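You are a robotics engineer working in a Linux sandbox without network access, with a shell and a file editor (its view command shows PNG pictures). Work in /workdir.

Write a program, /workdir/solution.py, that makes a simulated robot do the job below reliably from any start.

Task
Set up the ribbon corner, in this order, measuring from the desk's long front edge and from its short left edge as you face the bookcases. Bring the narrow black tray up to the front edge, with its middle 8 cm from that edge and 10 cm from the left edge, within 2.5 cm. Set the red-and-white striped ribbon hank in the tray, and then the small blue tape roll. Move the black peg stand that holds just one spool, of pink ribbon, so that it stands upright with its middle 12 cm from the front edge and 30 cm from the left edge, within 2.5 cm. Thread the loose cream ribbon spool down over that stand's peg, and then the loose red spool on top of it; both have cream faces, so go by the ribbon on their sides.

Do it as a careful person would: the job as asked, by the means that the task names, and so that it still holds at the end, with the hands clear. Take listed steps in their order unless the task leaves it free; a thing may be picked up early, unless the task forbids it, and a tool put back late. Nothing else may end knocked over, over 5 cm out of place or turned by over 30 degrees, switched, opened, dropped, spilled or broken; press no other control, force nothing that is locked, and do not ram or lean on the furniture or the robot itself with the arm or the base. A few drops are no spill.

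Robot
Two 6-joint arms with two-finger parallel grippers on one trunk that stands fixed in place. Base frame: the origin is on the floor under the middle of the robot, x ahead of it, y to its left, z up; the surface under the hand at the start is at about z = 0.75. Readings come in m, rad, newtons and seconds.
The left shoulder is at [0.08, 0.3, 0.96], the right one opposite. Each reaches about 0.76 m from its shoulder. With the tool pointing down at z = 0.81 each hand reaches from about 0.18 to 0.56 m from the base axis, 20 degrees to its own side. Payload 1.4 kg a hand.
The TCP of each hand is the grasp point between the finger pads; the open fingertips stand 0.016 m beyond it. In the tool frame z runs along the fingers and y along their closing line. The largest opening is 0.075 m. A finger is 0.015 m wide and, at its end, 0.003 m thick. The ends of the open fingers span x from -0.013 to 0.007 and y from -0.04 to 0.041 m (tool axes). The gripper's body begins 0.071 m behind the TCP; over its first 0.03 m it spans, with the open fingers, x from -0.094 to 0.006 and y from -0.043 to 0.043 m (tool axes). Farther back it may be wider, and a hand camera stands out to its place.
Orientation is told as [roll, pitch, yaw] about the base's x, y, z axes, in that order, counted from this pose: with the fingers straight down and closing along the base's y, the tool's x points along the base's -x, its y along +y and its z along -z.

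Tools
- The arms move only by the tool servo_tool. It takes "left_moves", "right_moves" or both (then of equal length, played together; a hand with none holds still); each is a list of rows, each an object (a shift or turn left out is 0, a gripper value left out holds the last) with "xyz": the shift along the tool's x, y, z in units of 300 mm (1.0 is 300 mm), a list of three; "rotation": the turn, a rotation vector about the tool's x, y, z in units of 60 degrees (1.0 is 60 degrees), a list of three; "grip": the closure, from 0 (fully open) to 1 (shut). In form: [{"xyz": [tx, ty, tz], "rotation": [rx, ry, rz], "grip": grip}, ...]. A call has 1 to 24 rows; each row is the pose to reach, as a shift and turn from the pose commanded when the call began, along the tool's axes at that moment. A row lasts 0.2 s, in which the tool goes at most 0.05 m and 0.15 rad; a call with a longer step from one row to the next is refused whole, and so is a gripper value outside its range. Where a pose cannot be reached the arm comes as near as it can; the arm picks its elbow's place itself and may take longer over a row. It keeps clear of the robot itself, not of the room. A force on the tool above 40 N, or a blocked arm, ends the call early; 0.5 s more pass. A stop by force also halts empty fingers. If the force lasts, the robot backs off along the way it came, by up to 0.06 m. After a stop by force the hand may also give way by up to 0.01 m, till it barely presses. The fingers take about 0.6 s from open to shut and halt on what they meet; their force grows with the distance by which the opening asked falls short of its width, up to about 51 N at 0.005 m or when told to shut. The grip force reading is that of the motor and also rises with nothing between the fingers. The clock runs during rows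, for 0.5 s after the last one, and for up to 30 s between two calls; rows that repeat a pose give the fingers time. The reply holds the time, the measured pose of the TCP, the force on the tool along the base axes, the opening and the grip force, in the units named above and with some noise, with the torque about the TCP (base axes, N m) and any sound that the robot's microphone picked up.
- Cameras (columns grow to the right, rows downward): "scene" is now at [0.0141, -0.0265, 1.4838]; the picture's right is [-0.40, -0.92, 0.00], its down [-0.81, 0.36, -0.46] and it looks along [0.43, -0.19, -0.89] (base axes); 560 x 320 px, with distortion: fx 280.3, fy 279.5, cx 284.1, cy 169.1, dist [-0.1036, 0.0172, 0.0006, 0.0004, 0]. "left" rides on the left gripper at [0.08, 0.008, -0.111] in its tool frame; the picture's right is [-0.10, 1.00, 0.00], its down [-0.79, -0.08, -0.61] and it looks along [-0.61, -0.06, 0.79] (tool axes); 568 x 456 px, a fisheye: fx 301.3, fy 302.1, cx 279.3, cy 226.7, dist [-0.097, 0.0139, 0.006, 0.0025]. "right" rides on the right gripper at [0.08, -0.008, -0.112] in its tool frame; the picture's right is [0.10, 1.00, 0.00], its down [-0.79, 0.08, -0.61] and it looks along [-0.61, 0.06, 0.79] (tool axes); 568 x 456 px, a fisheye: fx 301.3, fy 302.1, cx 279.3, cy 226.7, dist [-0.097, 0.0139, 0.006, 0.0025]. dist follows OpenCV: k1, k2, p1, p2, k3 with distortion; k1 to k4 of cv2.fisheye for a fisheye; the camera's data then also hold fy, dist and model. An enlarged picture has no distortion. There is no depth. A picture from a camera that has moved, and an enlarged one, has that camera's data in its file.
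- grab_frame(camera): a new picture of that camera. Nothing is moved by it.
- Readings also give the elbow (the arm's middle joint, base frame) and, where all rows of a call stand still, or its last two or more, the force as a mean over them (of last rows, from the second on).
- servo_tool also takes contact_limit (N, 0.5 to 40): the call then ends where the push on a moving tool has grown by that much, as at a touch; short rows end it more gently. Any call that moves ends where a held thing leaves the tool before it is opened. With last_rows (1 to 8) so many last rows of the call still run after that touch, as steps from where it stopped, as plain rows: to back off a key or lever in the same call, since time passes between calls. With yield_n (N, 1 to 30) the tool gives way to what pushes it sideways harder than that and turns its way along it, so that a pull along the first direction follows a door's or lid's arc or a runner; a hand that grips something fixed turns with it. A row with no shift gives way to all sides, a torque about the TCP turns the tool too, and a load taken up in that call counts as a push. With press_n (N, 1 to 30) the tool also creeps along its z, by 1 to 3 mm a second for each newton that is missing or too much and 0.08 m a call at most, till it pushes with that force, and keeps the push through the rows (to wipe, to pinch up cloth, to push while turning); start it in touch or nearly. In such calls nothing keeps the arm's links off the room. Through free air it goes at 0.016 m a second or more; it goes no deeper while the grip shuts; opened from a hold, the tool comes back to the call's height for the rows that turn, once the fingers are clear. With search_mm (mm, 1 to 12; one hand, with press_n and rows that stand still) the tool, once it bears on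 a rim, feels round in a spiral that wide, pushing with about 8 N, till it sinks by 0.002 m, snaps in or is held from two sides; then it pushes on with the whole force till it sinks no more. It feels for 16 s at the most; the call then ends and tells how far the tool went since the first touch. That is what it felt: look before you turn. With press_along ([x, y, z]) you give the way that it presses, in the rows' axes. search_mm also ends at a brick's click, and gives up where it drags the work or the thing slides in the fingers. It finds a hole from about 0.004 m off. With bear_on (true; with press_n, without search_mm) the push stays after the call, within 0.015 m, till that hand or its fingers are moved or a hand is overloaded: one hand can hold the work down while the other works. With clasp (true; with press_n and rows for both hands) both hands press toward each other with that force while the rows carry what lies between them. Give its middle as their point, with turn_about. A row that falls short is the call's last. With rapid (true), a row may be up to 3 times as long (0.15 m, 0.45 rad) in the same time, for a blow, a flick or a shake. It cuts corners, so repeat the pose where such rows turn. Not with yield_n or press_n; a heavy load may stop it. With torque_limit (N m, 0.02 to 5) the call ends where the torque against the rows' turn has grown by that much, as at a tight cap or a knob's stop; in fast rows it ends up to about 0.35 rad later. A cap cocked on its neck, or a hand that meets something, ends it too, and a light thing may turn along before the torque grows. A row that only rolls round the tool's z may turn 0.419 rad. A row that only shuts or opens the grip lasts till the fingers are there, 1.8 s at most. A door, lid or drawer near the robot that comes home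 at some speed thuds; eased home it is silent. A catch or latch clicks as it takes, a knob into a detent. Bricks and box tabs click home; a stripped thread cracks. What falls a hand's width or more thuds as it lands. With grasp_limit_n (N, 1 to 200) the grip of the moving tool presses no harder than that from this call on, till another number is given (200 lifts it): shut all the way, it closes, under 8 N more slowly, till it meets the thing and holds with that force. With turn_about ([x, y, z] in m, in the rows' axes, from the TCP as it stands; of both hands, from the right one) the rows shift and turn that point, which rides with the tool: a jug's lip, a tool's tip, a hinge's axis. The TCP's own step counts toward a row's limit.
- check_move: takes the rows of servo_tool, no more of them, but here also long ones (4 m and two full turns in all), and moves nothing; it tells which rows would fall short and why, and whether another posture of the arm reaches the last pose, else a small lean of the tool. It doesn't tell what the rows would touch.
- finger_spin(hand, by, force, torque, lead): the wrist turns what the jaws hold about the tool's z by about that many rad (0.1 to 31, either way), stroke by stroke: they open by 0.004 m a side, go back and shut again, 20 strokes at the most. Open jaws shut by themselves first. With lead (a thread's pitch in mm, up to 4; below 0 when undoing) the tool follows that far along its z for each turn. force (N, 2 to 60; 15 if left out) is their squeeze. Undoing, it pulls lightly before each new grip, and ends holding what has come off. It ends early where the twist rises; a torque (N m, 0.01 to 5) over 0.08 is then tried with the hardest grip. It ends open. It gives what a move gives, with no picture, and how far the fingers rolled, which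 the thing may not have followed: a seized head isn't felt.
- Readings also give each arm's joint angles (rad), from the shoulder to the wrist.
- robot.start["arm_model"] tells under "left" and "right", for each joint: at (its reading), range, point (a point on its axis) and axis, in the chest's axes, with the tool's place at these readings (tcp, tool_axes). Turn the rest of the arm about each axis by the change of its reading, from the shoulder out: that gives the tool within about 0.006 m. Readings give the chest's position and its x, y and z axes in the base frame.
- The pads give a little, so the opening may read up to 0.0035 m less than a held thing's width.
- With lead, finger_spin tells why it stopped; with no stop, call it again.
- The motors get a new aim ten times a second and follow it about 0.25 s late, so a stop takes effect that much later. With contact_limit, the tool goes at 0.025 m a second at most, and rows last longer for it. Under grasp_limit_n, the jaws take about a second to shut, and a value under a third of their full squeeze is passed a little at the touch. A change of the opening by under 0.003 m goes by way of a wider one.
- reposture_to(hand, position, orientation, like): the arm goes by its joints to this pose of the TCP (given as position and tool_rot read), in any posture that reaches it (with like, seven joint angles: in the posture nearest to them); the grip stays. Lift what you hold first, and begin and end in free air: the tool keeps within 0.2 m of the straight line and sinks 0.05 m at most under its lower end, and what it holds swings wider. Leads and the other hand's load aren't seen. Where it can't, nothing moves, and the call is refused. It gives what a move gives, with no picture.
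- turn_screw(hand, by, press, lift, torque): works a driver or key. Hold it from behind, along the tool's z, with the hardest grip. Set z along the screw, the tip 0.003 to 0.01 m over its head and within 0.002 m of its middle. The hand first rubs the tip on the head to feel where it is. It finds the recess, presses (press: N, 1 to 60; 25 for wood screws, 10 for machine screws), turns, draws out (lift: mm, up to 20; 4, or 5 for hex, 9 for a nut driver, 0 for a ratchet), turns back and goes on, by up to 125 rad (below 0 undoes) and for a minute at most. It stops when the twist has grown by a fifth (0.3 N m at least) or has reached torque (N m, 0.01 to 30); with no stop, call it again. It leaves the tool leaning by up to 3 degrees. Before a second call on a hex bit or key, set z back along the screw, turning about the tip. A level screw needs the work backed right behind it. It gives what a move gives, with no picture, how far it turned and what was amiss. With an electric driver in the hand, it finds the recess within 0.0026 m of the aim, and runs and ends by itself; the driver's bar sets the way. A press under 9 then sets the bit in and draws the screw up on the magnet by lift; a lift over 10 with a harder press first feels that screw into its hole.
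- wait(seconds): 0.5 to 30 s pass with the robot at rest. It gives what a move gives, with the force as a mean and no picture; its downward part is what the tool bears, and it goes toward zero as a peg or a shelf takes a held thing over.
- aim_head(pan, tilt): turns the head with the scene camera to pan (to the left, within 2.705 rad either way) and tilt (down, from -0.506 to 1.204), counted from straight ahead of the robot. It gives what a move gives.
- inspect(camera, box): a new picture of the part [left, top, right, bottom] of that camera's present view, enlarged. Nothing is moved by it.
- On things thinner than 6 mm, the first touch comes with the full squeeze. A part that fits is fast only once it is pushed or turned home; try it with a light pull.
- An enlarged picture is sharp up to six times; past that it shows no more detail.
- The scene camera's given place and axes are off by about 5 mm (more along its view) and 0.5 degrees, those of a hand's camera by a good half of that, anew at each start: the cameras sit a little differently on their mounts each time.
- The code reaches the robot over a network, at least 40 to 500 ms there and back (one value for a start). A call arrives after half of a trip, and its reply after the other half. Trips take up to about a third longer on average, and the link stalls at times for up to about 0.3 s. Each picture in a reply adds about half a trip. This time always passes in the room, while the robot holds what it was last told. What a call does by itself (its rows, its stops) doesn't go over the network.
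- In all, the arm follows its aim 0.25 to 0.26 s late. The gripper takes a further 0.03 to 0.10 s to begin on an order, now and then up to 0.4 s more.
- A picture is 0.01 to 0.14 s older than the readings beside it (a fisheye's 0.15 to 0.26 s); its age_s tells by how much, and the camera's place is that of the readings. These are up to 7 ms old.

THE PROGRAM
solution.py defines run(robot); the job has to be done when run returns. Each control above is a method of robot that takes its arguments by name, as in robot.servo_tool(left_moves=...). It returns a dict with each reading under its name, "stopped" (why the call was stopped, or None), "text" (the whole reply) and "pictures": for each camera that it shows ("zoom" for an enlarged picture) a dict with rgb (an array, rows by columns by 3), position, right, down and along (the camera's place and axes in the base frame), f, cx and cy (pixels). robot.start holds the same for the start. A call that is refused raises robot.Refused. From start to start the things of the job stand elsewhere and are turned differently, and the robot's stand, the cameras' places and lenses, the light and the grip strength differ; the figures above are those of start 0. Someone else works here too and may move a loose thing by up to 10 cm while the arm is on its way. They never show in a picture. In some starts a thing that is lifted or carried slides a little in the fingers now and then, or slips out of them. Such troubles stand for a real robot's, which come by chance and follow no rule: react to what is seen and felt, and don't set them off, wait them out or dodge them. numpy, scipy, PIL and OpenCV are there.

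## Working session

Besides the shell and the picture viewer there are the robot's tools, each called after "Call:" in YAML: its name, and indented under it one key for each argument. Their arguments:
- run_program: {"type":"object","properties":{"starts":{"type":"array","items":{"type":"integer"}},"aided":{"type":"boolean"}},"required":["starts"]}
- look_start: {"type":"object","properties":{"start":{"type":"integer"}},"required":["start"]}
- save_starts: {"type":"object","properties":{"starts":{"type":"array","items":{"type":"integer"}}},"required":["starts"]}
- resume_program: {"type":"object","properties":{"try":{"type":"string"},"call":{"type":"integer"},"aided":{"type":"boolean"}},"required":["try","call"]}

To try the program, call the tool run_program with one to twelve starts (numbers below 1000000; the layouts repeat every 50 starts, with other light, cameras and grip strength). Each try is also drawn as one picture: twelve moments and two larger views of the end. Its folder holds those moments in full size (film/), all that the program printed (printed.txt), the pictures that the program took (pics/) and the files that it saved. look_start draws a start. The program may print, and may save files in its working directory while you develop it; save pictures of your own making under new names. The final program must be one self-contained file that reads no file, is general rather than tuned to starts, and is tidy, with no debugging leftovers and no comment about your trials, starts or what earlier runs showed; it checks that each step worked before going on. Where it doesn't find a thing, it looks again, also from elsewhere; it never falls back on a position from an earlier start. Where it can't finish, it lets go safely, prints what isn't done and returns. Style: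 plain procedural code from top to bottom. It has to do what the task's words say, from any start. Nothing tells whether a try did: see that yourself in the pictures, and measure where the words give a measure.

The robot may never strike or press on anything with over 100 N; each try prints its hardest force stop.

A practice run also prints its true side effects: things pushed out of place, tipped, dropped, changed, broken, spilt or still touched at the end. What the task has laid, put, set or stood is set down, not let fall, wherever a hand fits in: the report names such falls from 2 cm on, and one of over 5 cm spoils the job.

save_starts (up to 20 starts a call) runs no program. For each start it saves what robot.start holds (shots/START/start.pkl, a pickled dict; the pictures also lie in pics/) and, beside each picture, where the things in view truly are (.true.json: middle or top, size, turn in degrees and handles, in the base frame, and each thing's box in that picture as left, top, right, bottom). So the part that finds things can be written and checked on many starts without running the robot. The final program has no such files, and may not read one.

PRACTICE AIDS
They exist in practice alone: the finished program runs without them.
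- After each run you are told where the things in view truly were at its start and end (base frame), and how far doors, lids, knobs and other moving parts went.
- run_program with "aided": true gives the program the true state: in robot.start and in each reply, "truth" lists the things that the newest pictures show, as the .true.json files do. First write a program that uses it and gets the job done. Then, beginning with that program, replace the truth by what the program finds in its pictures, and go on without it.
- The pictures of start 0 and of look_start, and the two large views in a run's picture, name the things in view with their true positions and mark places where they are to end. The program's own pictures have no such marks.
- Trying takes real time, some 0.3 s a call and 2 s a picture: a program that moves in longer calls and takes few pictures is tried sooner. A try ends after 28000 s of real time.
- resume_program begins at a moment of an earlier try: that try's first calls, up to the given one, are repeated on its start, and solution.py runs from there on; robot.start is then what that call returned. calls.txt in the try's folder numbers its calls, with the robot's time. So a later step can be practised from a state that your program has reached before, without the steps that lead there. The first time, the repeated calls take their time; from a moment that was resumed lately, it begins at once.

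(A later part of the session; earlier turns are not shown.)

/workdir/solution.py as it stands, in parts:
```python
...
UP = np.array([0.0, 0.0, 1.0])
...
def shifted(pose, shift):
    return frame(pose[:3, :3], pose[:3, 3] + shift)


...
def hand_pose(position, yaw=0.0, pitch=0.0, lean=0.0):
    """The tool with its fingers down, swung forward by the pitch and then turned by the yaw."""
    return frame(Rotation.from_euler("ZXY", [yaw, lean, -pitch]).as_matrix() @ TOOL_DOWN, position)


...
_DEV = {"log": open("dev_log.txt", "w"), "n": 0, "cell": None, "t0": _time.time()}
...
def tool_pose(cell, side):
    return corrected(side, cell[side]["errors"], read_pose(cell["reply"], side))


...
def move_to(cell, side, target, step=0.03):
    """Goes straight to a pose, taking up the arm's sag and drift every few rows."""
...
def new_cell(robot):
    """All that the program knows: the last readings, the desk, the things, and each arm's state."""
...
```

```bash
cd /workdir; ls runs/009_start0 | head -5; grep -v "snap\|tilt \[" runs/009_start0/dev_log.txt | cut -c1-190 | head -150
```

```text
calls.txt
dev_log.txt
film
film.png
pics
   8.7 desk raw [0.2929 0.1997] -0.004 closer (array([0.2918, 0.1995]), np.float64(-0.009))
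   8.7   redness 0.7939291000366211
   8.7   redness -0.02124626561999321
   8.7   redness 0.0093766450881958
   8.7   = tray [0.4484 0.0997 0.7582] yaw -0.8 rel [ 0.1575 -0.0984]
   8.7   = stand [ 0.5721 -0.1181  0.75  ] yaw 0.0 rel [ 0.2831 -0.3151]
   8.7   = roll [ 0.4899 -0.034   0.7579] yaw 0.0 rel [ 0.2001 -0.2317]
   8.7   = hank [0.5904 0.1654 0.7575] yaw 130.3 rel [ 0.2989 -0.0315]
   8.7   = red spool [ 0.4076 -0.2028  0.7615] yaw 0.0 rel [ 0.1193 -0.4012]
   8.7   = cream spool [ 0.5139 -0.2414  0.7615] yaw 0.0 rel [ 0.226  -0.4389]
   8.7 STEP tray
   8.7  plan tray: cost 0.00 left pick [ 0.448  0.1    0.769 -1.586 -0.     0.   ] place [ 0.371  0.099  0.769 -1.58  -0.     0.   ] width 0.0557
   8.7  travel left to [ 0.448  0.1    0.822 -1.586 -0.     0.   ] z=0.923 stops=2 cost=0.35
  21.8   look left: ['tray', 'hank'] errors [ 1.1  0.  -0.7  0.9 -0.  -0.1] [ 6.1 -1.6  0.2]
  24.2   look left: ['tray', 'hank'] errors [ 1.3  0.1 -0.7  1.2 -0.1 -0.2] [ 7.7 -1.3  0.2]
  27.3   settle left n=1 miss=[-0.2 -0.8 -0. ] twist=0.3
  28.8   settle left n=1 miss=[-0.7  0.7 -1.7] twist=0.2
  30.1   settle left n=1 miss=[ 0.1  0.8 -1.4] twist=0.4
  30.1   look left: ['tray', 'hank'] errors [ 1.3  0.1 -0.8  1.3 -0.1 -0.2] [ 8.3 -1.4  0.2]
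  30.1   at grip: seen=True miss [-0.2  0.4 -1.2]
  33.0   shut: 0.0556 force 30.7
  34.7    in hand tray: [ 0.2 -0.9  0.1] rot [-0.  -0.1  0. ] at [ 0.9 -0.9 12. ]
  34.7   look left: ['tray', 'hank'] errors [ 1.3  0.2 -0.7  1.4 -0.2 -0.3] [ 8.2 -1.7  0.2]
  34.7  travel left to [ 0.372  0.098  0.79  -1.576 -0.003  0.007] z=0.790 stops=2 cost=0.09
  40.0    in hand tray: [ 0.  -0.1  0.1] rot [ 0. -0.  0.] at [ 0.9 -0.9 12.1]
  40.0   look left: ['tray', 'stand', 'hank'] errors [ 1.1  0.  -0.1  1.3  0.2  0.3] [11.  -0.   0.2]
  43.5   settle left n=2 miss=[0.6 0.1 0.9] twist=0.3
  43.5    in hand tray: [ 0.   0.  -0.1] rot [ 0.1  0.  -0. ] at [ 1.  -0.9 12.1]
  43.5   look left: ['tray', 'stand'] errors [ 1.1 -0.  -0.2  1.2  0.3  0.3] [10.9 -0.4  0.2]
  45.4   settle left n=1 miss=[ 0.9 -0.1 -1. ] twist=0.3
  49.7  travel left to [ 0.33  0.43  0.92 -0.   -0.    0.  ] z=0.920 stops=2 cost=0.33
  56.8   = tray [0.37   0.0991 0.7582] yaw -0.7 rel [ 0.0791 -0.0996]
  56.8   = stand [ 0.5721 -0.1181  0.75  ] yaw 0.0 rel [ 0.2831 -0.3151]
  56.8   = roll [ 0.4899 -0.034   0.7579] yaw 0.0 rel [ 0.2001 -0.2317]
  56.8   = hank [0.5904 0.1653 0.7575] yaw 130.2 rel [ 0.2989 -0.0315]
  56.8   = red spool [ 0.4076 -0.2028  0.7615] yaw 0.0 rel [ 0.1193 -0.4012]
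  56.8   = cream spool [ 0.5138 -0.2413  0.7615] yaw 0.0 rel [ 0.2259 -0.4388]
  56.8 STEP hank
  56.8  plan hank: cost 0.32 left pick [ 0.589  0.166  0.77  -0.869  0.489  0.   ] place [ 0.368  0.056  0.774 -0.013  0.489  0.   ] width 0.027
  56.8  travel left to [ 0.589  0.166  0.822 -0.869  0.489  0.   ] z=0.921 stops=2 cost=0.37
  64.3   look left: ['hank'] errors [ 0.5 -0.3 -0.   1.3  0.2  0.8] [12.9  0.5  0.1]
  66.6   look left: ['hank'] errors [ 0.4 -0.3  0.1  1.2  0.2  0.8] [12.8  0.   0.1]
  71.8   settle left n=2 miss=[-0.2  0.3 -0.3] twist=0.2
  74.6   settle left n=2 miss=[-1.  -0.3  0.7] twist=0.2
  77.2   settle left n=2 miss=[-0.2 -0.3 -0.4] twist=0.3
  77.2   look left: ['stand', 'hank'] errors [ 0.4 -0.5  0.3  1.3  0.3  0.6] [12.8 -0.7  0.2]
  77.2   at grip: seen=True miss [ 0.8 -1.3 -1. ]
  80.3   shut: 0.0245 force 29.3
  82.0    in hand hank: [ 0.8 -1.9  0.2] rot [ 1.2 -0.4  1.2] at [ 4.7 -1.9 13.8]
  82.0   look left: ['hank', 'stand'] errors [ 0.4 -0.5  0.3  1.3  0.3  0.6] [12.8 -0.7  0.2]
  82.0  travel left to [0.367 0.057 0.806 0.02  0.481 0.015] z=0.806 stops=2 cost=0.26
  90.1    in hand hank: [ 1.1  0.6 -1.7] rot [-1.   0.4 -0.9] at [ 5.8 -1.3 12.1]
  90.1   look left: ['hank', 'tray', 'stand', 'red spool'] errors [ 0.3 -0.4  0.4  1.3  0.4  0.6] [11.4 -1.6  0.2]
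  90.1   over compartment: [-7.1  0.6 30.1]
  96.3   settle left n=4 miss=[-0.1  0.1  0.8] twist=0.2
  96.3    in hand hank: [ 0.  -0.4  0.1] rot [1.  0.  0.9] at [ 5.8 -1.7 12.2]
  96.3   look left: ['hank', 'tray', 'red spool'] errors [ 0.3 -0.4  0.3  1.5  0.1  0.7] [12.  -1.4  0.3]
  96.3   over compartment: [ 0.8 -0.  14.5]
  99.6   settle left n=2 miss=[ 1.2 -0.8  0.7] twist=0.4
 100.9   settle left n=1 miss=[ 1.1 -0.4  0.3] twist=0.6
 100.9    in hand hank: [ 1.   1.3 -1.7] rot [ 6.3  0.3 17.2] at [ 6.8 -0.4 10.5]
 100.9   look left: ['hank', 'tray', 'red spool'] errors [ 0.5 -0.4  0.3  1.5 -0.   0.8] [12.6 -1.6  0.3]
 100.9   over compartment: [-1.   2.4  3. ]
 106.3   look left: ['tray', 'hank', 'red spool'] errors [ 0.5 -0.3  0.3  1.3 -0.2  0.9] [12.8 -4.   0.4]
 106.3  travel left to [ 0.33  0.43  0.92 -0.   -0.    0.  ] z=0.920 stops=2 cost=0.38
 113.5   = tray [0.3692 0.1032 0.7582] yaw -1.1 rel [ 0.0783 -0.0956]
 113.5   = stand [ 0.5721 -0.1181  0.75  ] yaw 0.0 rel [ 0.2831 -0.3151]
 113.5   = roll [ 0.4898 -0.034   0.7579] yaw 0.0 rel [ 0.2001 -0.2317]
 113.5   = hank [0.3689 0.06   0.7615] yaw -179.7 rel [ 0.0783 -0.1388]
 113.5   = red spool [ 0.4076 -0.2028  0.7615] yaw 0.0 rel [ 0.1194 -0.4012]
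 113.5   = cream spool [ 0.5139 -0.2413  0.7615] yaw 0.0 rel [ 0.226  -0.4388]
 113.5 STEP roll
 113.5  plan roll: cost 0.09 right pick [ 0.49  -0.035  0.77   1.571  0.262  0.   ] place [0.369 0.103 0.774 1.552 0.262 0.   ] width 0.035
 113.5  travel right to [ 0.49  -0.035  0.823  1.571  0.262  0.   ] z=0.924 stops=2 cost=0.45
 121.5   look right: ['roll'] errors [-0.7  0.4 -0.5 -0.9  0.4  0.1] [ 2.5  0.4 -0.1]
 123.9   look right: ['stand', 'roll'] errors [-1.3  0.4 -0.6  0.5  0.4 -2.4] [8.1 5.6 0.2]
 131.6   settle right n=4 miss=[-0.  -0.3 -0.3] twist=0.2
 134.4   settle right n=2 miss=[-0.9  0.2 -5.2] twist=0.6
 135.9   settle right n=1 miss=[ 0.6 -0.4  0.3] twist=0.2
 135.9   look right: ['stand', 'roll'] errors [-1.2  0.2 -0.5  0.9  0.3 -2.4] [9.9 7.  0.4]
 135.9   at grip: seen=True miss [ 1.2 -0.9 -0.2]
 138.3   shut: 0.035 force 34.0
 140.0    in hand roll: [-0.3  2.6 -1.3] rot [-2.   1.6 -4.6] at [ 4.   2.6 10.6]
 140.0   look right: ['roll', 'tray', 'stand', 'hank'] errors [-1.2 -0.  -0.3  1.2  0.7 -1.8] [10.2  6.8  0.6]
 140.0  travel right to [ 0.372  0.104  0.804  1.467  0.285 -0.006] z=0.819 stops=2 cost=0.24
 148.0    in hand roll: [ 1.2 -0.1 -1.9] rot [1.7 1.4 3.6] at [5.2 2.5 8.7]
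 148.0   look right: ['roll', 'tray', 'hank'] errors [-0.9  0.1 -0.4  1.1  0.8 -2.1] [10.3  4.9  0.5]
 148.0   over compartment: [ 0.1  1.9 36. ]
 156.9   settle right n=6 miss=[-0.3 -0.6 -0.1] twist=0.2
 156.9    in hand roll: [ 0.1  0.1 -0.4] rot [-1.2 -0.5 -2.8] at [5.3 2.5 8.3]
 156.9   look right: ['roll', 'tray', 'hank'] errors [-0.8  0.1 -0.4  0.5  1.1 -2.3] [9.9 2.6 0.4]
 156.9   over compartment: [-1.4  1.4 16.2]
 165.4   settle right n=6 miss=[ 0.1  0.3 -0.6] twist=0.1
 165.4    in hand roll: [-0.1 -0.1  0. ] rot [-1.2  0.1 -2.9] at [5.3 2.4 8.4]
 165.4   look right: ['roll', 'tray', 'hank'] errors [-0.8  0.1 -0.3  0.3  1.2 -2.3] [10.1  2.   0.2]
 165.4   over compartment: [ 0.7  0.2 15.5]
 168.7   settle right n=2 miss=[-1.1 -1.1 -1.7] twist=0.5
 171.3   settle right n=2 miss=[-0.2 -0.  -1.8] twist=0.1
 171.3    in hand roll: [-1.7  0.2  2.4] rot [-0.3 -1.1 -2. ] at [ 3.6  2.6 10.7]
 171.3   look right: ['roll', 'tray', 'hank'] errors [-0.9  0.  -0.2  0.1  1.3 -2.4] [10.4  0.5  0.3]
 171.3   over compartment: [1.4 0.6 2.8]
 176.5   look right: ['tray', 'roll', 'hank'] errors [-0.9  0.1 -0.  -0.2  1.3 -2.5] [11.2  1.2  0.2]
 176.5  travel right to [ 0.33 -0.43  0.92 -0.   -0.    0.  ] z=0.920 stops=2 cost=0.53
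 186.0   = tray [0.3675 0.102  0.7582] yaw 0.2 rel [ 0.0766 -0.0968]
 186.0   = stand [ 0.5721 -0.1181  0.75  ] yaw 0.0 rel [ 0.2831 -0.3151]
 186.0   = roll [0.3695 0.1027 0.7619] yaw 0.0 rel [ 0.0786 -0.096 ]
 186.0   = hank [0.3677 0.0588 0.7615] yaw -178.2 rel [ 0.0772 -0.14  ]
 186.0   = red spool [ 0.4076 -0.2028  0.7615] yaw 0.0 rel [ 0.1193 -0.4012]
 186.0   = cream spool [ 0.5138 -0.2413  0.7615] yaw 0.0 rel [ 0.2258 -0.4388]
 186.0 STEP stand
 186.0  plan stand: cost 0.24 right pick [ 0.571 -0.118  0.872 -0.     0.489  0.   ] place [ 0.408 -0.102  0.872 -0.009  0.489  0.   ] width 0.008
 186.0  travel right to [ 0.571 -0.118  0.947 -0.     0.489  0.   ] z=0.947 stops=2 cost=0.39
 194.3   look right: ['stand', 'cream spool'] errors [-1.9  0.4 -1.2  0.8  1.7 -1.8] [ 4.5  3.8 -0.1]
 196.5   look right: ['stand', 'cream spool'] errors [-2.   0.4 -1.4  1.   1.8 -1.9] [ 4.1  3.7 -0. ]
 204.9   settle right n=4 miss=[ 0.3 -0.  -0.6] twist=0.1
 207.9   settle right n=2 miss=[0.4 0.1 2.8] twist=0.1
 210.7   settle right n=2 miss=[-0.6  0.2  0.2] twist=0.1
 210.7   look right: ['stand', 'cream spool'] errors [-2.   0.3 -1.2  0.9  1.9 -1.9] [3.6 4.3 0.1]
 210.7   at grip: seen=True miss [ 1.  -0.8 -0.1]
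 213.7   shut: 0.0066 force 39.8
 215.4    in hand stand: [ 0.1  2.1 -0.1] rot [-0.1  0.1 -1.4] at [ 52.2   2.1 108. ]
 215.4   look right: ['stand', 'cream spool'] errors [-2.   0.3 -1.2  0.9  1.9 -1.9] [3.6 4.2 0. ]
 215.4  travel right to [ 0.405 -0.105  0.89  -0.031  0.482  0.009] z=0.890 stops=2 cost=0.17
 220.2    in hand stand: [ 0. -0.  0.] rot [-0.4  0.2 -0.7] at [ 52.2   2.1 108. ]
 220.2   look right: ['stand', 'tray', 'hank', 'red spool', 'cream spool'] errors [-1.9 -0.4 -0.2  0.6  2.2 -1.5] [ 4.6  1.3 -0.1]
 223.6   settle right n=2 miss=[0.9 0.7 1.7] twist=0.4
 223.6    in hand stand: [-0.1  0.2 -0.5] rot [-0.4 -0.3 -0.3] at [ 52.1   2.3 107.5]
 223.6   look right: ['stand', 'tray', 'hank', 'red spool', 'cream spool'] errors [-1.9 -0.7  0.   0.5  2.2 -1.5] [ 4.7  0.9 -0.1]
 227.0   settle right n=2 miss=[ 0.5 -0.   0.2] twist=0.1
 232.5  travel right to [ 0.33 -0.43  0.92 -0.   -0.    0.  ] z=0.935 stops=2 cost=0.35
 239.6   = tray [0.3674 0.1019 0.7582] yaw 0.1 rel [ 0.0765 -0.0969]
 239.6   = stand [ 0.4076 -0.1023  0.75  ] yaw 0.0 rel [ 0.1185 -0.3007]
 239.6   = roll [0.3695 0.1027 0.7619] yaw 0.0 rel [ 0.0785 -0.0961]
 239.6   = hank [0.3677 0.0588 0.7615] yaw -178.1 rel [ 0.0772 -0.14  ]
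 239.6   = red spool [ 0.4076 -0.2028  0.7615] yaw 0.0 rel [ 0.1194 -0.4012]
 239.6   = cream spool [ 0.5138 -0.2413  0.7615] yaw 0.0 rel [ 0.2259 -0.4388]
 239.6 STEP cream spool
 239.6  plan cream spool: cost 2.47 right pick [ 0.514 -0.242  0.77  -1.309 -0.28   0.   ] place [ 0.408 -0.103  0.801 -1.309 -0.28   0.   ] width 0.068
 239.6  travel left to [ 0.434  0.029  0.98  -1.832  0.785  0.   ] z=0.980 stops=2 cost=0.42
 250.1   look left: ['stand'] errors [ 0.5  0.1 -0.7  2.1  0.9  1.4] [11.9 -0.2  0.1]
 250.1  travel right to [ 0.514 -0.242  0.83  -1.309 -0.28   0.   ] z=0.923 stops=2 cost=0.26
 257.2   look right: ['red spool', 'cream spool'] errors [-1.9 -0.1 -0.1 -0.   2.1 -1.3] [3.  0.6 0.2]
 259.4   look right: ['red spool', 'cream spool'] errors [-1.9 -0.2 -0.  -0.1  2.  -1.3] [2.6 0.9 0.2]
 269.0   settle right n=6 miss=[ 1.8 -0.1  1.5] twist=0.5
 272.0   settle right n=2 miss=[ -2.7  -0.4 -11.4] twist=0.7
 276.9   settle right n=3 miss=[ -1.9  -0.1 -17.4] twist=1.7
 278.2   look right: ['red spool'] errors [-2.  -0.4  0.1 -0.1  2.2 -1.2] [2.8 1.5 0.4]
 278.2   look right: ['red spool'] errors [-2.  -0.5  0.2 -0.1  2.3 -1.1] [2.7 1.5 0.5]
 278.2 SETBACK the cream spool is not where it was
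 278.2  travel left to [ 0.33  0.43  0.92 -0.   -0.    0.  ] z=0.982 stops=2 cost=0.41
```

View /workdir/runs/009_start0/film.png

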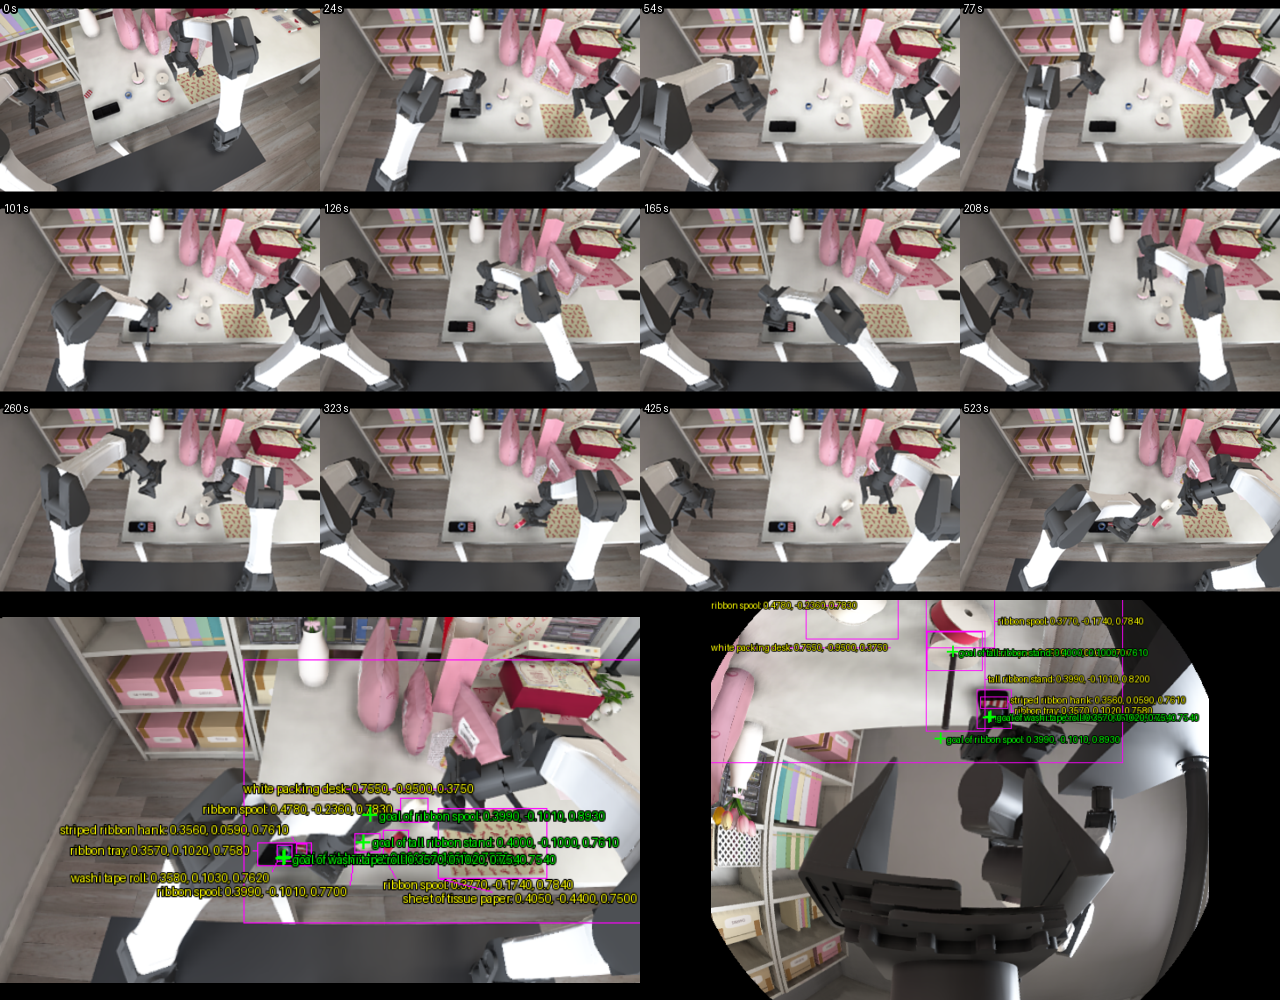

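```bash
cd /workdir; cat > dev/exp4.py <<'E'
import pickle
def run(robot):
    rng=np.random.default_rng(0); log=[]; cell=new_cell(robot); _DEV['cell']=cell
    real=robot.servo_tool
    def spy(cell,side,rows,**o):
        cell["reply"]=real(**{side+'_moves':rows},**o); log.append((side,rows,{k:v for k,v in cell['reply'].items() if k!='pictures'}))
    globals()['send']=spy
    for side,T in [('right',hand_pose([0.5,-0.24,0.84],-1.3,-0.3)),('right',hand_pose([0.40,-0.1,0.97],-1.3,-0.3)),('left',hand_pose([0.36,0.15,0.83],0,0.4))]:
        move_to(cell,side,shifted(tool_pose(cell,side),UP*0.04)); move_to(cell,side,shifted(T,UP*0.04)); move_to(cell,side,T)
        P=np.zeros(6)
        for k in range(70):
            s=rng.choice([0.5,1,2,4])
            d=rng.normal(size=6)*s*np.array([1e-3]*3+[0.002]*3)-0.25*P; P=P+d
            spy(cell,side,[{'xyz':list(d[:3]/0.3),'rotation':list(d[3:]*3/np.pi)}]*(2 if k%2 else 1))
            if k%10==5: spy(cell,side,[{'xyz':[0,0,0]}]*2)
    pickle.dump(({k:v for k,v in robot.start.items() if k!='pictures'},log),open('log.pkl','wb'))
E
cp solution.py /tmp/s.py; cat /tmp/s.py dev/exp4.py > solution.py
```

```text
(no output)
```

Call:
run_program:
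  starts: [0,3]

```text
start 0: the program ran to its end; ended at 299 s after 241 calls; force stops 0; side effects: none; picture: runs/010_start0/film.png
truly, at the start (base frame, m): ribbon tray middle [0.437, 0.101, 0.758], turned 0.0 degrees; white packing desk middle [0.755, -0.95, 0.375], turned -90.0 degrees; striped ribbon hank middle [0.577, 0.169, 0.757], turned 132.0 degrees; ribbon tray top [0.437, 0.101, 0.754], turned 0.0 degrees; washi tape roll middle [0.48, -0.032, 0.758], turned 129.0 degrees; tall ribbon stand middle [0.563, -0.115, 0.82], turned -112.0 degrees; ribbon spool middle [0.507, -0.239, 0.762], turned -133.0 degrees; ribbon spool middle [0.401, -0.202, 0.762], turned 84.0 degrees; sheet of tissue paper middle [0.405, -0.44, 0.75], its own corners [[0.305, -0.315, 0.75], [0.305, -0.565, 0.75], [0.505, -0.565, 0.75], [0.505, -0.315, 0.75]], 100% lying open; ribbon spool middle [0.563, -0.115, 0.77], turned -112.0 degrees; flat yellow parcel middle [0.703, -0.478, 0.757], turned -32.0 degrees; flat pink parcel middle [0.708, -0.484, 0.764], turned -31.0 degrees; bubble wrap sheet middle [0.699, -0.495, 0.752], turned -90.0 degrees; small filled mailer middle [0.748, -0.477, 0.833], turned -90.0 degrees; crumpled filled mailer middle [0.826, -0.288, 0.85], turned -90.0 degrees
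truly, at the end (base frame, m): ribbon tray middle [0.437, 0.101, 0.758], turned 0.0 degrees; white packing desk middle [0.755, -0.95, 0.375], turned -90.0 degrees; striped ribbon hank middle [0.577, 0.169, 0.757], turned 132.0 degrees; ribbon tray top [0.437, 0.101, 0.754], turned 0.0 degrees; washi tape roll middle [0.48, -0.032, 0.758], turned 129.0 degrees; tall ribbon stand middle [0.563, -0.115, 0.82], turned -112.0 degrees; ribbon spool middle [0.507, -0.239, 0.762], turned -133.0 degrees; ribbon spool middle [0.401, -0.202, 0.762], turned 84.0 degrees; ribbon spool middle [0.563, -0.115, 0.77], turned -112.0 degrees; sheet of tissue paper middle [0.405, -0.44, 0.75], its own corners [[0.305, -0.315, 0.75], [0.305, -0.565, 0.75], [0.505, -0.565, 0.75], [0.505, -0.315, 0.75]], 100% lying open

start 3: the program ran to its end; ended at 246 s after 241 calls; force stops 0; side effects: none; picture: runs/010_start3/film.png
truly, at the start (base frame, m): ribbon tray middle [0.622, 0.09, 0.758], turned 0.0 degrees; white packing desk middle [0.705, -0.9, 0.375], turned -90.0 degrees; striped ribbon hank middle [0.492, 0.205, 0.757], turned 16.0 degrees; ribbon tray top [0.622, 0.09, 0.754], turned 0.0 degrees; washi tape roll middle [0.482, 0.026, 0.758], turned 161.0 degrees; tall ribbon stand middle [0.458, -0.064, 0.82], turned -30.0 degrees; ribbon spool middle [0.427, -0.188, 0.762], turned 19.0 degrees; ribbon spool middle [0.282, -0.164, 0.762], turned -110.0 degrees; sheet of tissue paper middle [0.355, -0.39, 0.75], its own corners [[0.255, -0.265, 0.75], [0.255, -0.515, 0.75], [0.455, -0.515, 0.75], [0.455, -0.265, 0.75]], 100% lying open; ribbon spool middle [0.458, -0.064, 0.77], turned -30.0 degrees; flat yellow parcel middle [0.653, -0.428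, 0.757], turned -32.0 degrees; flat pink parcel middle [0.658, -0.434, 0.764], turned -31.0 degrees; bubble wrap sheet middle [0.649, -0.445, 0.752], turned -90.0 degrees; small filled mailer middle [0.698, -0.427, 0.833], turned -90.0 degrees; crumpled filled mailer middle [0.776, -0.238, 0.85], turned -90.0 degrees
truly, at the end (base frame, m): ribbon tray middle [0.622, 0.09, 0.758], turned 0.0 degrees; white packing desk middle [0.705, -0.9, 0.375], turned -90.0 degrees; striped ribbon hank middle [0.492, 0.205, 0.757], turned 16.0 degrees; ribbon tray top [0.622, 0.09, 0.754], turned 0.0 degrees; washi tape roll middle [0.482, 0.026, 0.758], turned 161.0 degrees; tall ribbon stand middle [0.458, -0.064, 0.82], turned -30.0 degrees; ribbon spool middle [0.427, -0.188, 0.762], turned 19.0 degrees; ribbon spool middle [0.282, -0.164, 0.762], turned -110.0 degrees; ribbon spool middle [0.458, -0.064, 0.77], turned -30.0 degrees; sheet of tissue paper middle [0.355, -0.39, 0.75], its own corners [[0.255, -0.265, 0.75], [0.255, -0.515, 0.75], [0.455, -0.515, 0.75], [0.455, -0.265, 0.75]], 100% lying open; crumpled filled mailer middle [0.776, -0.238, 0.85], turned -90.0 degrees
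```

```bash
cd /workdir; ls runs; head -c 1500 runs/009_start0/calls.txt
```

```text
002_start7
004_start0
005_start0
006_start19
007_start19
008_start1
009_start0
010_start0
010_start3
1 1.3 s servo_tool
2 3.4 s servo_tool
3 4.9 s servo_tool
4 7.0 s servo_tool
5 8.7 s aim_head
6 9.1 s grab_frame
7 10.0 s inspect
8 10.9 s inspect
9 17.1 s servo_tool
10 19.8 s servo_tool
11 21.8 s servo_tool
12 22.1 s grab_frame
13 24.2 s servo_tool
14 24.6 s grab_frame
15 26.0 s servo_tool
16 27.3 s servo_tool
17 28.8 s servo_tool
18 30.1 s servo_tool
19 30.5 s grab_frame
20 33.0 s servo_tool
21 34.7 s servo_tool
22 35.1 s grab_frame
23 36.7 s servo_tool
24 38.6 s servo_tool
25 40.0 s servo_tool
26 40.3 s grab_frame
27 42.2 s servo_tool
28 43.5 s servo_tool
29 43.9 s grab_frame
30 45.4 s servo_tool
31 46.7 s servo_tool
32 48.6 s servo_tool
33 49.7 s servo_tool
34 51.8 s servo_tool
35 54.1 s servo_tool
36 56.8 s servo_tool
37 57.2 s inspect
38 59.9 s servo_tool
39 62.4 s servo_tool
40 64.3 s servo_tool
41 64.7 s grab_frame
42 66.6 s servo_tool
43 67.0 s grab_frame
44 69.2 s servo_tool
45 70.5 s servo_tool
46 71.8 s servo_tool
47 73.3 s servo_tool
48 74.6 s servo_tool
49 75.9 s servo_tool
50 77.2 s servo_tool
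51 77.6 s grab_frame
52 80.3 s servo_tool
53 82.0 s servo_tool
54 82.4 s grab_frame
55 84.2 s servo_tool
56 86.3 s servo_tool
57 88.8 s servo_tool
58 90.1 s servo_tool
59 90.5 s grab_frame
60 92.4 s servo_tool
61 93.7 s servo_tool
62 95.0 s servo_tool
63 96.3 s servo_tool
64 96.7 s grab_frame
65 98.3 s servo_tool
66 99.6 s servo_tool
67 100.9 s servo_tool
68 101.3 s grab_frame
69 102.9 s servo_tool
70 104.8 s servo_tool
71 106.3 s servo_tool
72 106.7 s grab_frame
73 108.9
```

```bash
cd /workdir; ls; ls dev runs; wc -l dev/p*.py dev/devlog.py; cat dev/build.py; cat dev/p1_geom.py
```

```text
dev
pics
runs
shots
solution.py
start0
view
dev:
base.py
build.py
devlog.py
exp1.py
exp2.py
exp3.py
exp4.py
p1_geom.py
p2_fit.py
p3_find.py
p4_arm.py
p5_move.py
p6_look.py
p7_plan.py
p8_task.py
t1.py
t10.py
t11.py
t12.py
t13.py
t14.py
t2.py
t3.py
t4.py
t5.py
t6.py
t7.py
t8.py
t9.py
tools.py
v1.py
v2.py

runs:
002_start7
004_start0
005_start0
006_start19
007_start19
008_start1
009_start0
010_start0
010_start3
  164 dev/p1_geom.py
  225 dev/p2_fit.py
  145 dev/p3_find.py
  128 dev/p4_arm.py
  148 dev/p5_move.py
  207 dev/p6_look.py
  100 dev/p7_plan.py
  347 dev/p8_task.py
   24 dev/devlog.py
 1488 total
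import sys,re
final = len(sys.argv)>1 and sys.argv[1]=='final'
parts=['p1_geom','p2_fit','p3_find','p4_arm']+([] if final else ['devlog'])+['p5_move','p6_look','p7_plan','p8_task']
src=''.join(open(f'/workdir/dev/{p}.py').read().rstrip('\n')+'\n\n\n' for p in parts).rstrip('\n')+'\n'
if final: src=''.join(l for l in src.splitlines(True) if not l.rstrip().endswith('#DEV'))
open('/workdir/solution.py','w').write(src)
compile(src,'solution.py','exec'); print(len(src.splitlines()),'lines')
"""Sets up the ribbon corner: tray, hank, tape roll, peg stand and two spools."""
from itertools import product

import cv2
import numpy as np
from scipy.spatial import cKDTree
from scipy.spatial.transform import Rotation

UP = np.array([0.0, 0.0, 1.0])
TOOL_DOWN = np.diag([-1.0, 1.0, -1.0])
DESK_Z = 0.75

# Places on the desk count from its front left corner: x away from the front edge, y to the left.
GOALS = {"tray": (0.08, -0.10), "stand": (0.12, -0.30)}
WORK_AREA = (0.58, 0.66)
LOOKOUTS = ((0.05, -0.12), (0.05, -0.4), (0.2, -0.12), (0.2, -0.4))
NAMES = ("tray", "hank", "roll", "stand", "cream spool", "red spool")
PARCEL_HEIGHT = 0.22
ROUNDS = 9

# Sizes of the things, in metres.
TRAY_SIZE = np.array([0.0557, 0.135, 0.0165])
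TRAY_FLOOR, TRAY_WALL, TRAY_DIVIDER = 0.004, 0.003, 0.0224
HANK_SIZE = np.array([0.047, 0.027, 0.015])
HANK_ROUNDING, STRIPE_WIDTH, STRIPE_START, STRIPE_SLANT = 0.0042, 0.00618, -0.0191, 0.21
ROLL_RADIUS, ROLL_BORE, ROLL_HEIGHT = 0.0175, 0.0119, 0.0158
SPOOL_RADIUS, SPOOL_BORE, SPOOL_HEIGHT, RIBBON_RADIUS = 0.034, 0.0054, 0.023, 0.032
PEG_RADIUS, STAND_HEIGHT, STAND_FOOT = 0.004, 0.14, 0.008
STACK_BASE = STAND_FOOT + SPOOL_HEIGHT
TRAY_CORNER, TRAY_UNDER, TRAY_LIP = 0.008, 0.0045, 0.0008


# ---------------------------------------------------------------- geometry

def norm(v):
    return np.linalg.norm(v, axis=-1)


def unit(v):
    return v / np.maximum(norm(v), 1e-12)[..., None]


def turn(vector):
    return Rotation.from_rotvec(vector).as_matrix()


def turn_vector(matrix):
    return Rotation.from_matrix(matrix).as_rotvec()


def turn_onto(a, b):
    """The shortest rotation that takes direction a to direction b."""
    axis = np.cross(a, b)
    return turn(unit(axis) * np.arctan2(norm(axis), a @ b))


def angle_between(a, b):
    return np.arctan2(norm(np.cross(a, b)), a @ b)


def frame(rotation, position):
    result = np.eye(4)
    result[:3, :3], result[:3, 3] = rotation, position
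    return result


def upright(position, yaw=0.0):
    return frame(turn(UP * yaw), position)


def yaw_of(pose):
    return np.arctan2(pose[1, 0] - pose[0, 1], pose[0, 0] + pose[1, 1])


def shifted(pose, shift):
    return frame(pose[:3, :3], pose[:3, 3] + shift)


def inverse(pose):
    return frame(pose[:3, :3].T, -pose[:3, :3].T @ pose[:3, 3])


def apply(pose, points):
    return np.asarray(points) @ pose[:3, :3].T + pose[:3, 3]


def ring(radius, z, count=48):
    a = (np.arange(count) + 0.5) * 2 * np.pi / count
    return np.column_stack([radius * np.cos(a), radius * np.sin(a), np.full(count, z)])


def rounded_outline(half_x, half_y, radius, z):
    circle = ring(radius, z, 24)
    return circle + np.sign(circle) * [half_x - radius, half_y - radius, 0]


# ---------------------------------------------------------------- cameras

def camera_axes(view):
    return np.array([view["right"], view["down"], view["along"]])


def moved_view(view, pose):
    right, down, along = camera_axes(view) @ pose[:3, :3].T
    return dict(view, position=apply(pose, view["position"]), right=right, down=down, along=along)


def project(view, points):
    local = (np.asarray(points, float) - view["position"]) @ camera_axes(view).T
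    x, y, z = local[..., 0], local[..., 1], local[..., 2]
    if view.get("model") == "fisheye":
        off_axis = np.maximum(np.hypot(x, y), 1e-12)
        a = np.arctan2(off_axis, z)
        gain = a * np.polyval([*view["dist"][::-1], 1.0], a * a) / off_axis
        x, y = x * gain, y * gain
    else:
        x, y = x / np.maximum(z, 1e-3), y / np.maximum(z, 1e-3)
        if view.get("model") == "radial":
            k1, k2, p1, p2, k3 = view["dist"]
            r2 = x * x + y * y
            gain = np.polyval([k3, k2, k1, 1.0], r2)
            x, y = (x * gain + 2 * p1 * x * y + p2 * (r2 + 2 * x * x),
                    y * gain + p1 * (r2 + 2 * y * y) + 2 * p2 * x * y)
    return np.stack([view["f"] * x + view["cx"], view.get("fy", view["f"]) * y + view["cy"]], -1)


def sight_line(view, pixel):
    """The direction in which a pixel looks."""
    matrix = np.array([[view["f"], 0, view["cx"]], [0, view.get("fy", view["f"]), view["cy"]], [0, 0, 1.0]])
    pixel = np.array([[pixel]], float)
    if view.get("model") == "fisheye":
        xy = cv2.fisheye.undistortPoints(pixel, matrix, np.array(view["dist"], float))
    else:
        xy = cv2.undistortPoints(pixel, matrix, np.array(view.get("dist", np.zeros(5)), float))
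    return unit(np.append(xy.ravel(), 1.0) @ camera_axes(view))


def point_at_height(view, pixel, z):
    ray = sight_line(view, pixel)
    return view["position"] + ray * (z - view["position"][2]) / min(ray[2], -1e-3)


def sample(image, pixels):
    pixels = np.asarray(pixels, np.float32)
    grid = pixels.reshape(pixels.shape[0], -1, 2)
    values = cv2.remap(image, grid[..., 0], grid[..., 1], cv2.INTER_LINEAR, borderMode=cv2.BORDER_REPLICATE)
    return values.reshape(pixels.shape[:-1] + image.shape[2:])


def in_picture(view, pixels, border=2):
    height, width = view["rgb"].shape[:2]
    return np.all((pixels >= border) & (pixels <= [width - 1 - border, height - 1 - border]), axis=-1)


def hide(view, parts):
    """Marks the pixels that these convex parts cover, so that no edge is sought there."""
    for points in parts:
        points = points[(points - view["position"]) @ view["along"] > 0.01]
        if len(points) > 2:
            hull = cv2.convexHull(np.clip(project(view, points), -5000, 5000).round().astype(np.int32))
            cv2.fillConvexPoly(view["hidden"], hull, 1)
            cv2.polylines(view["hidden"], [hull], True, 1, 5)
```

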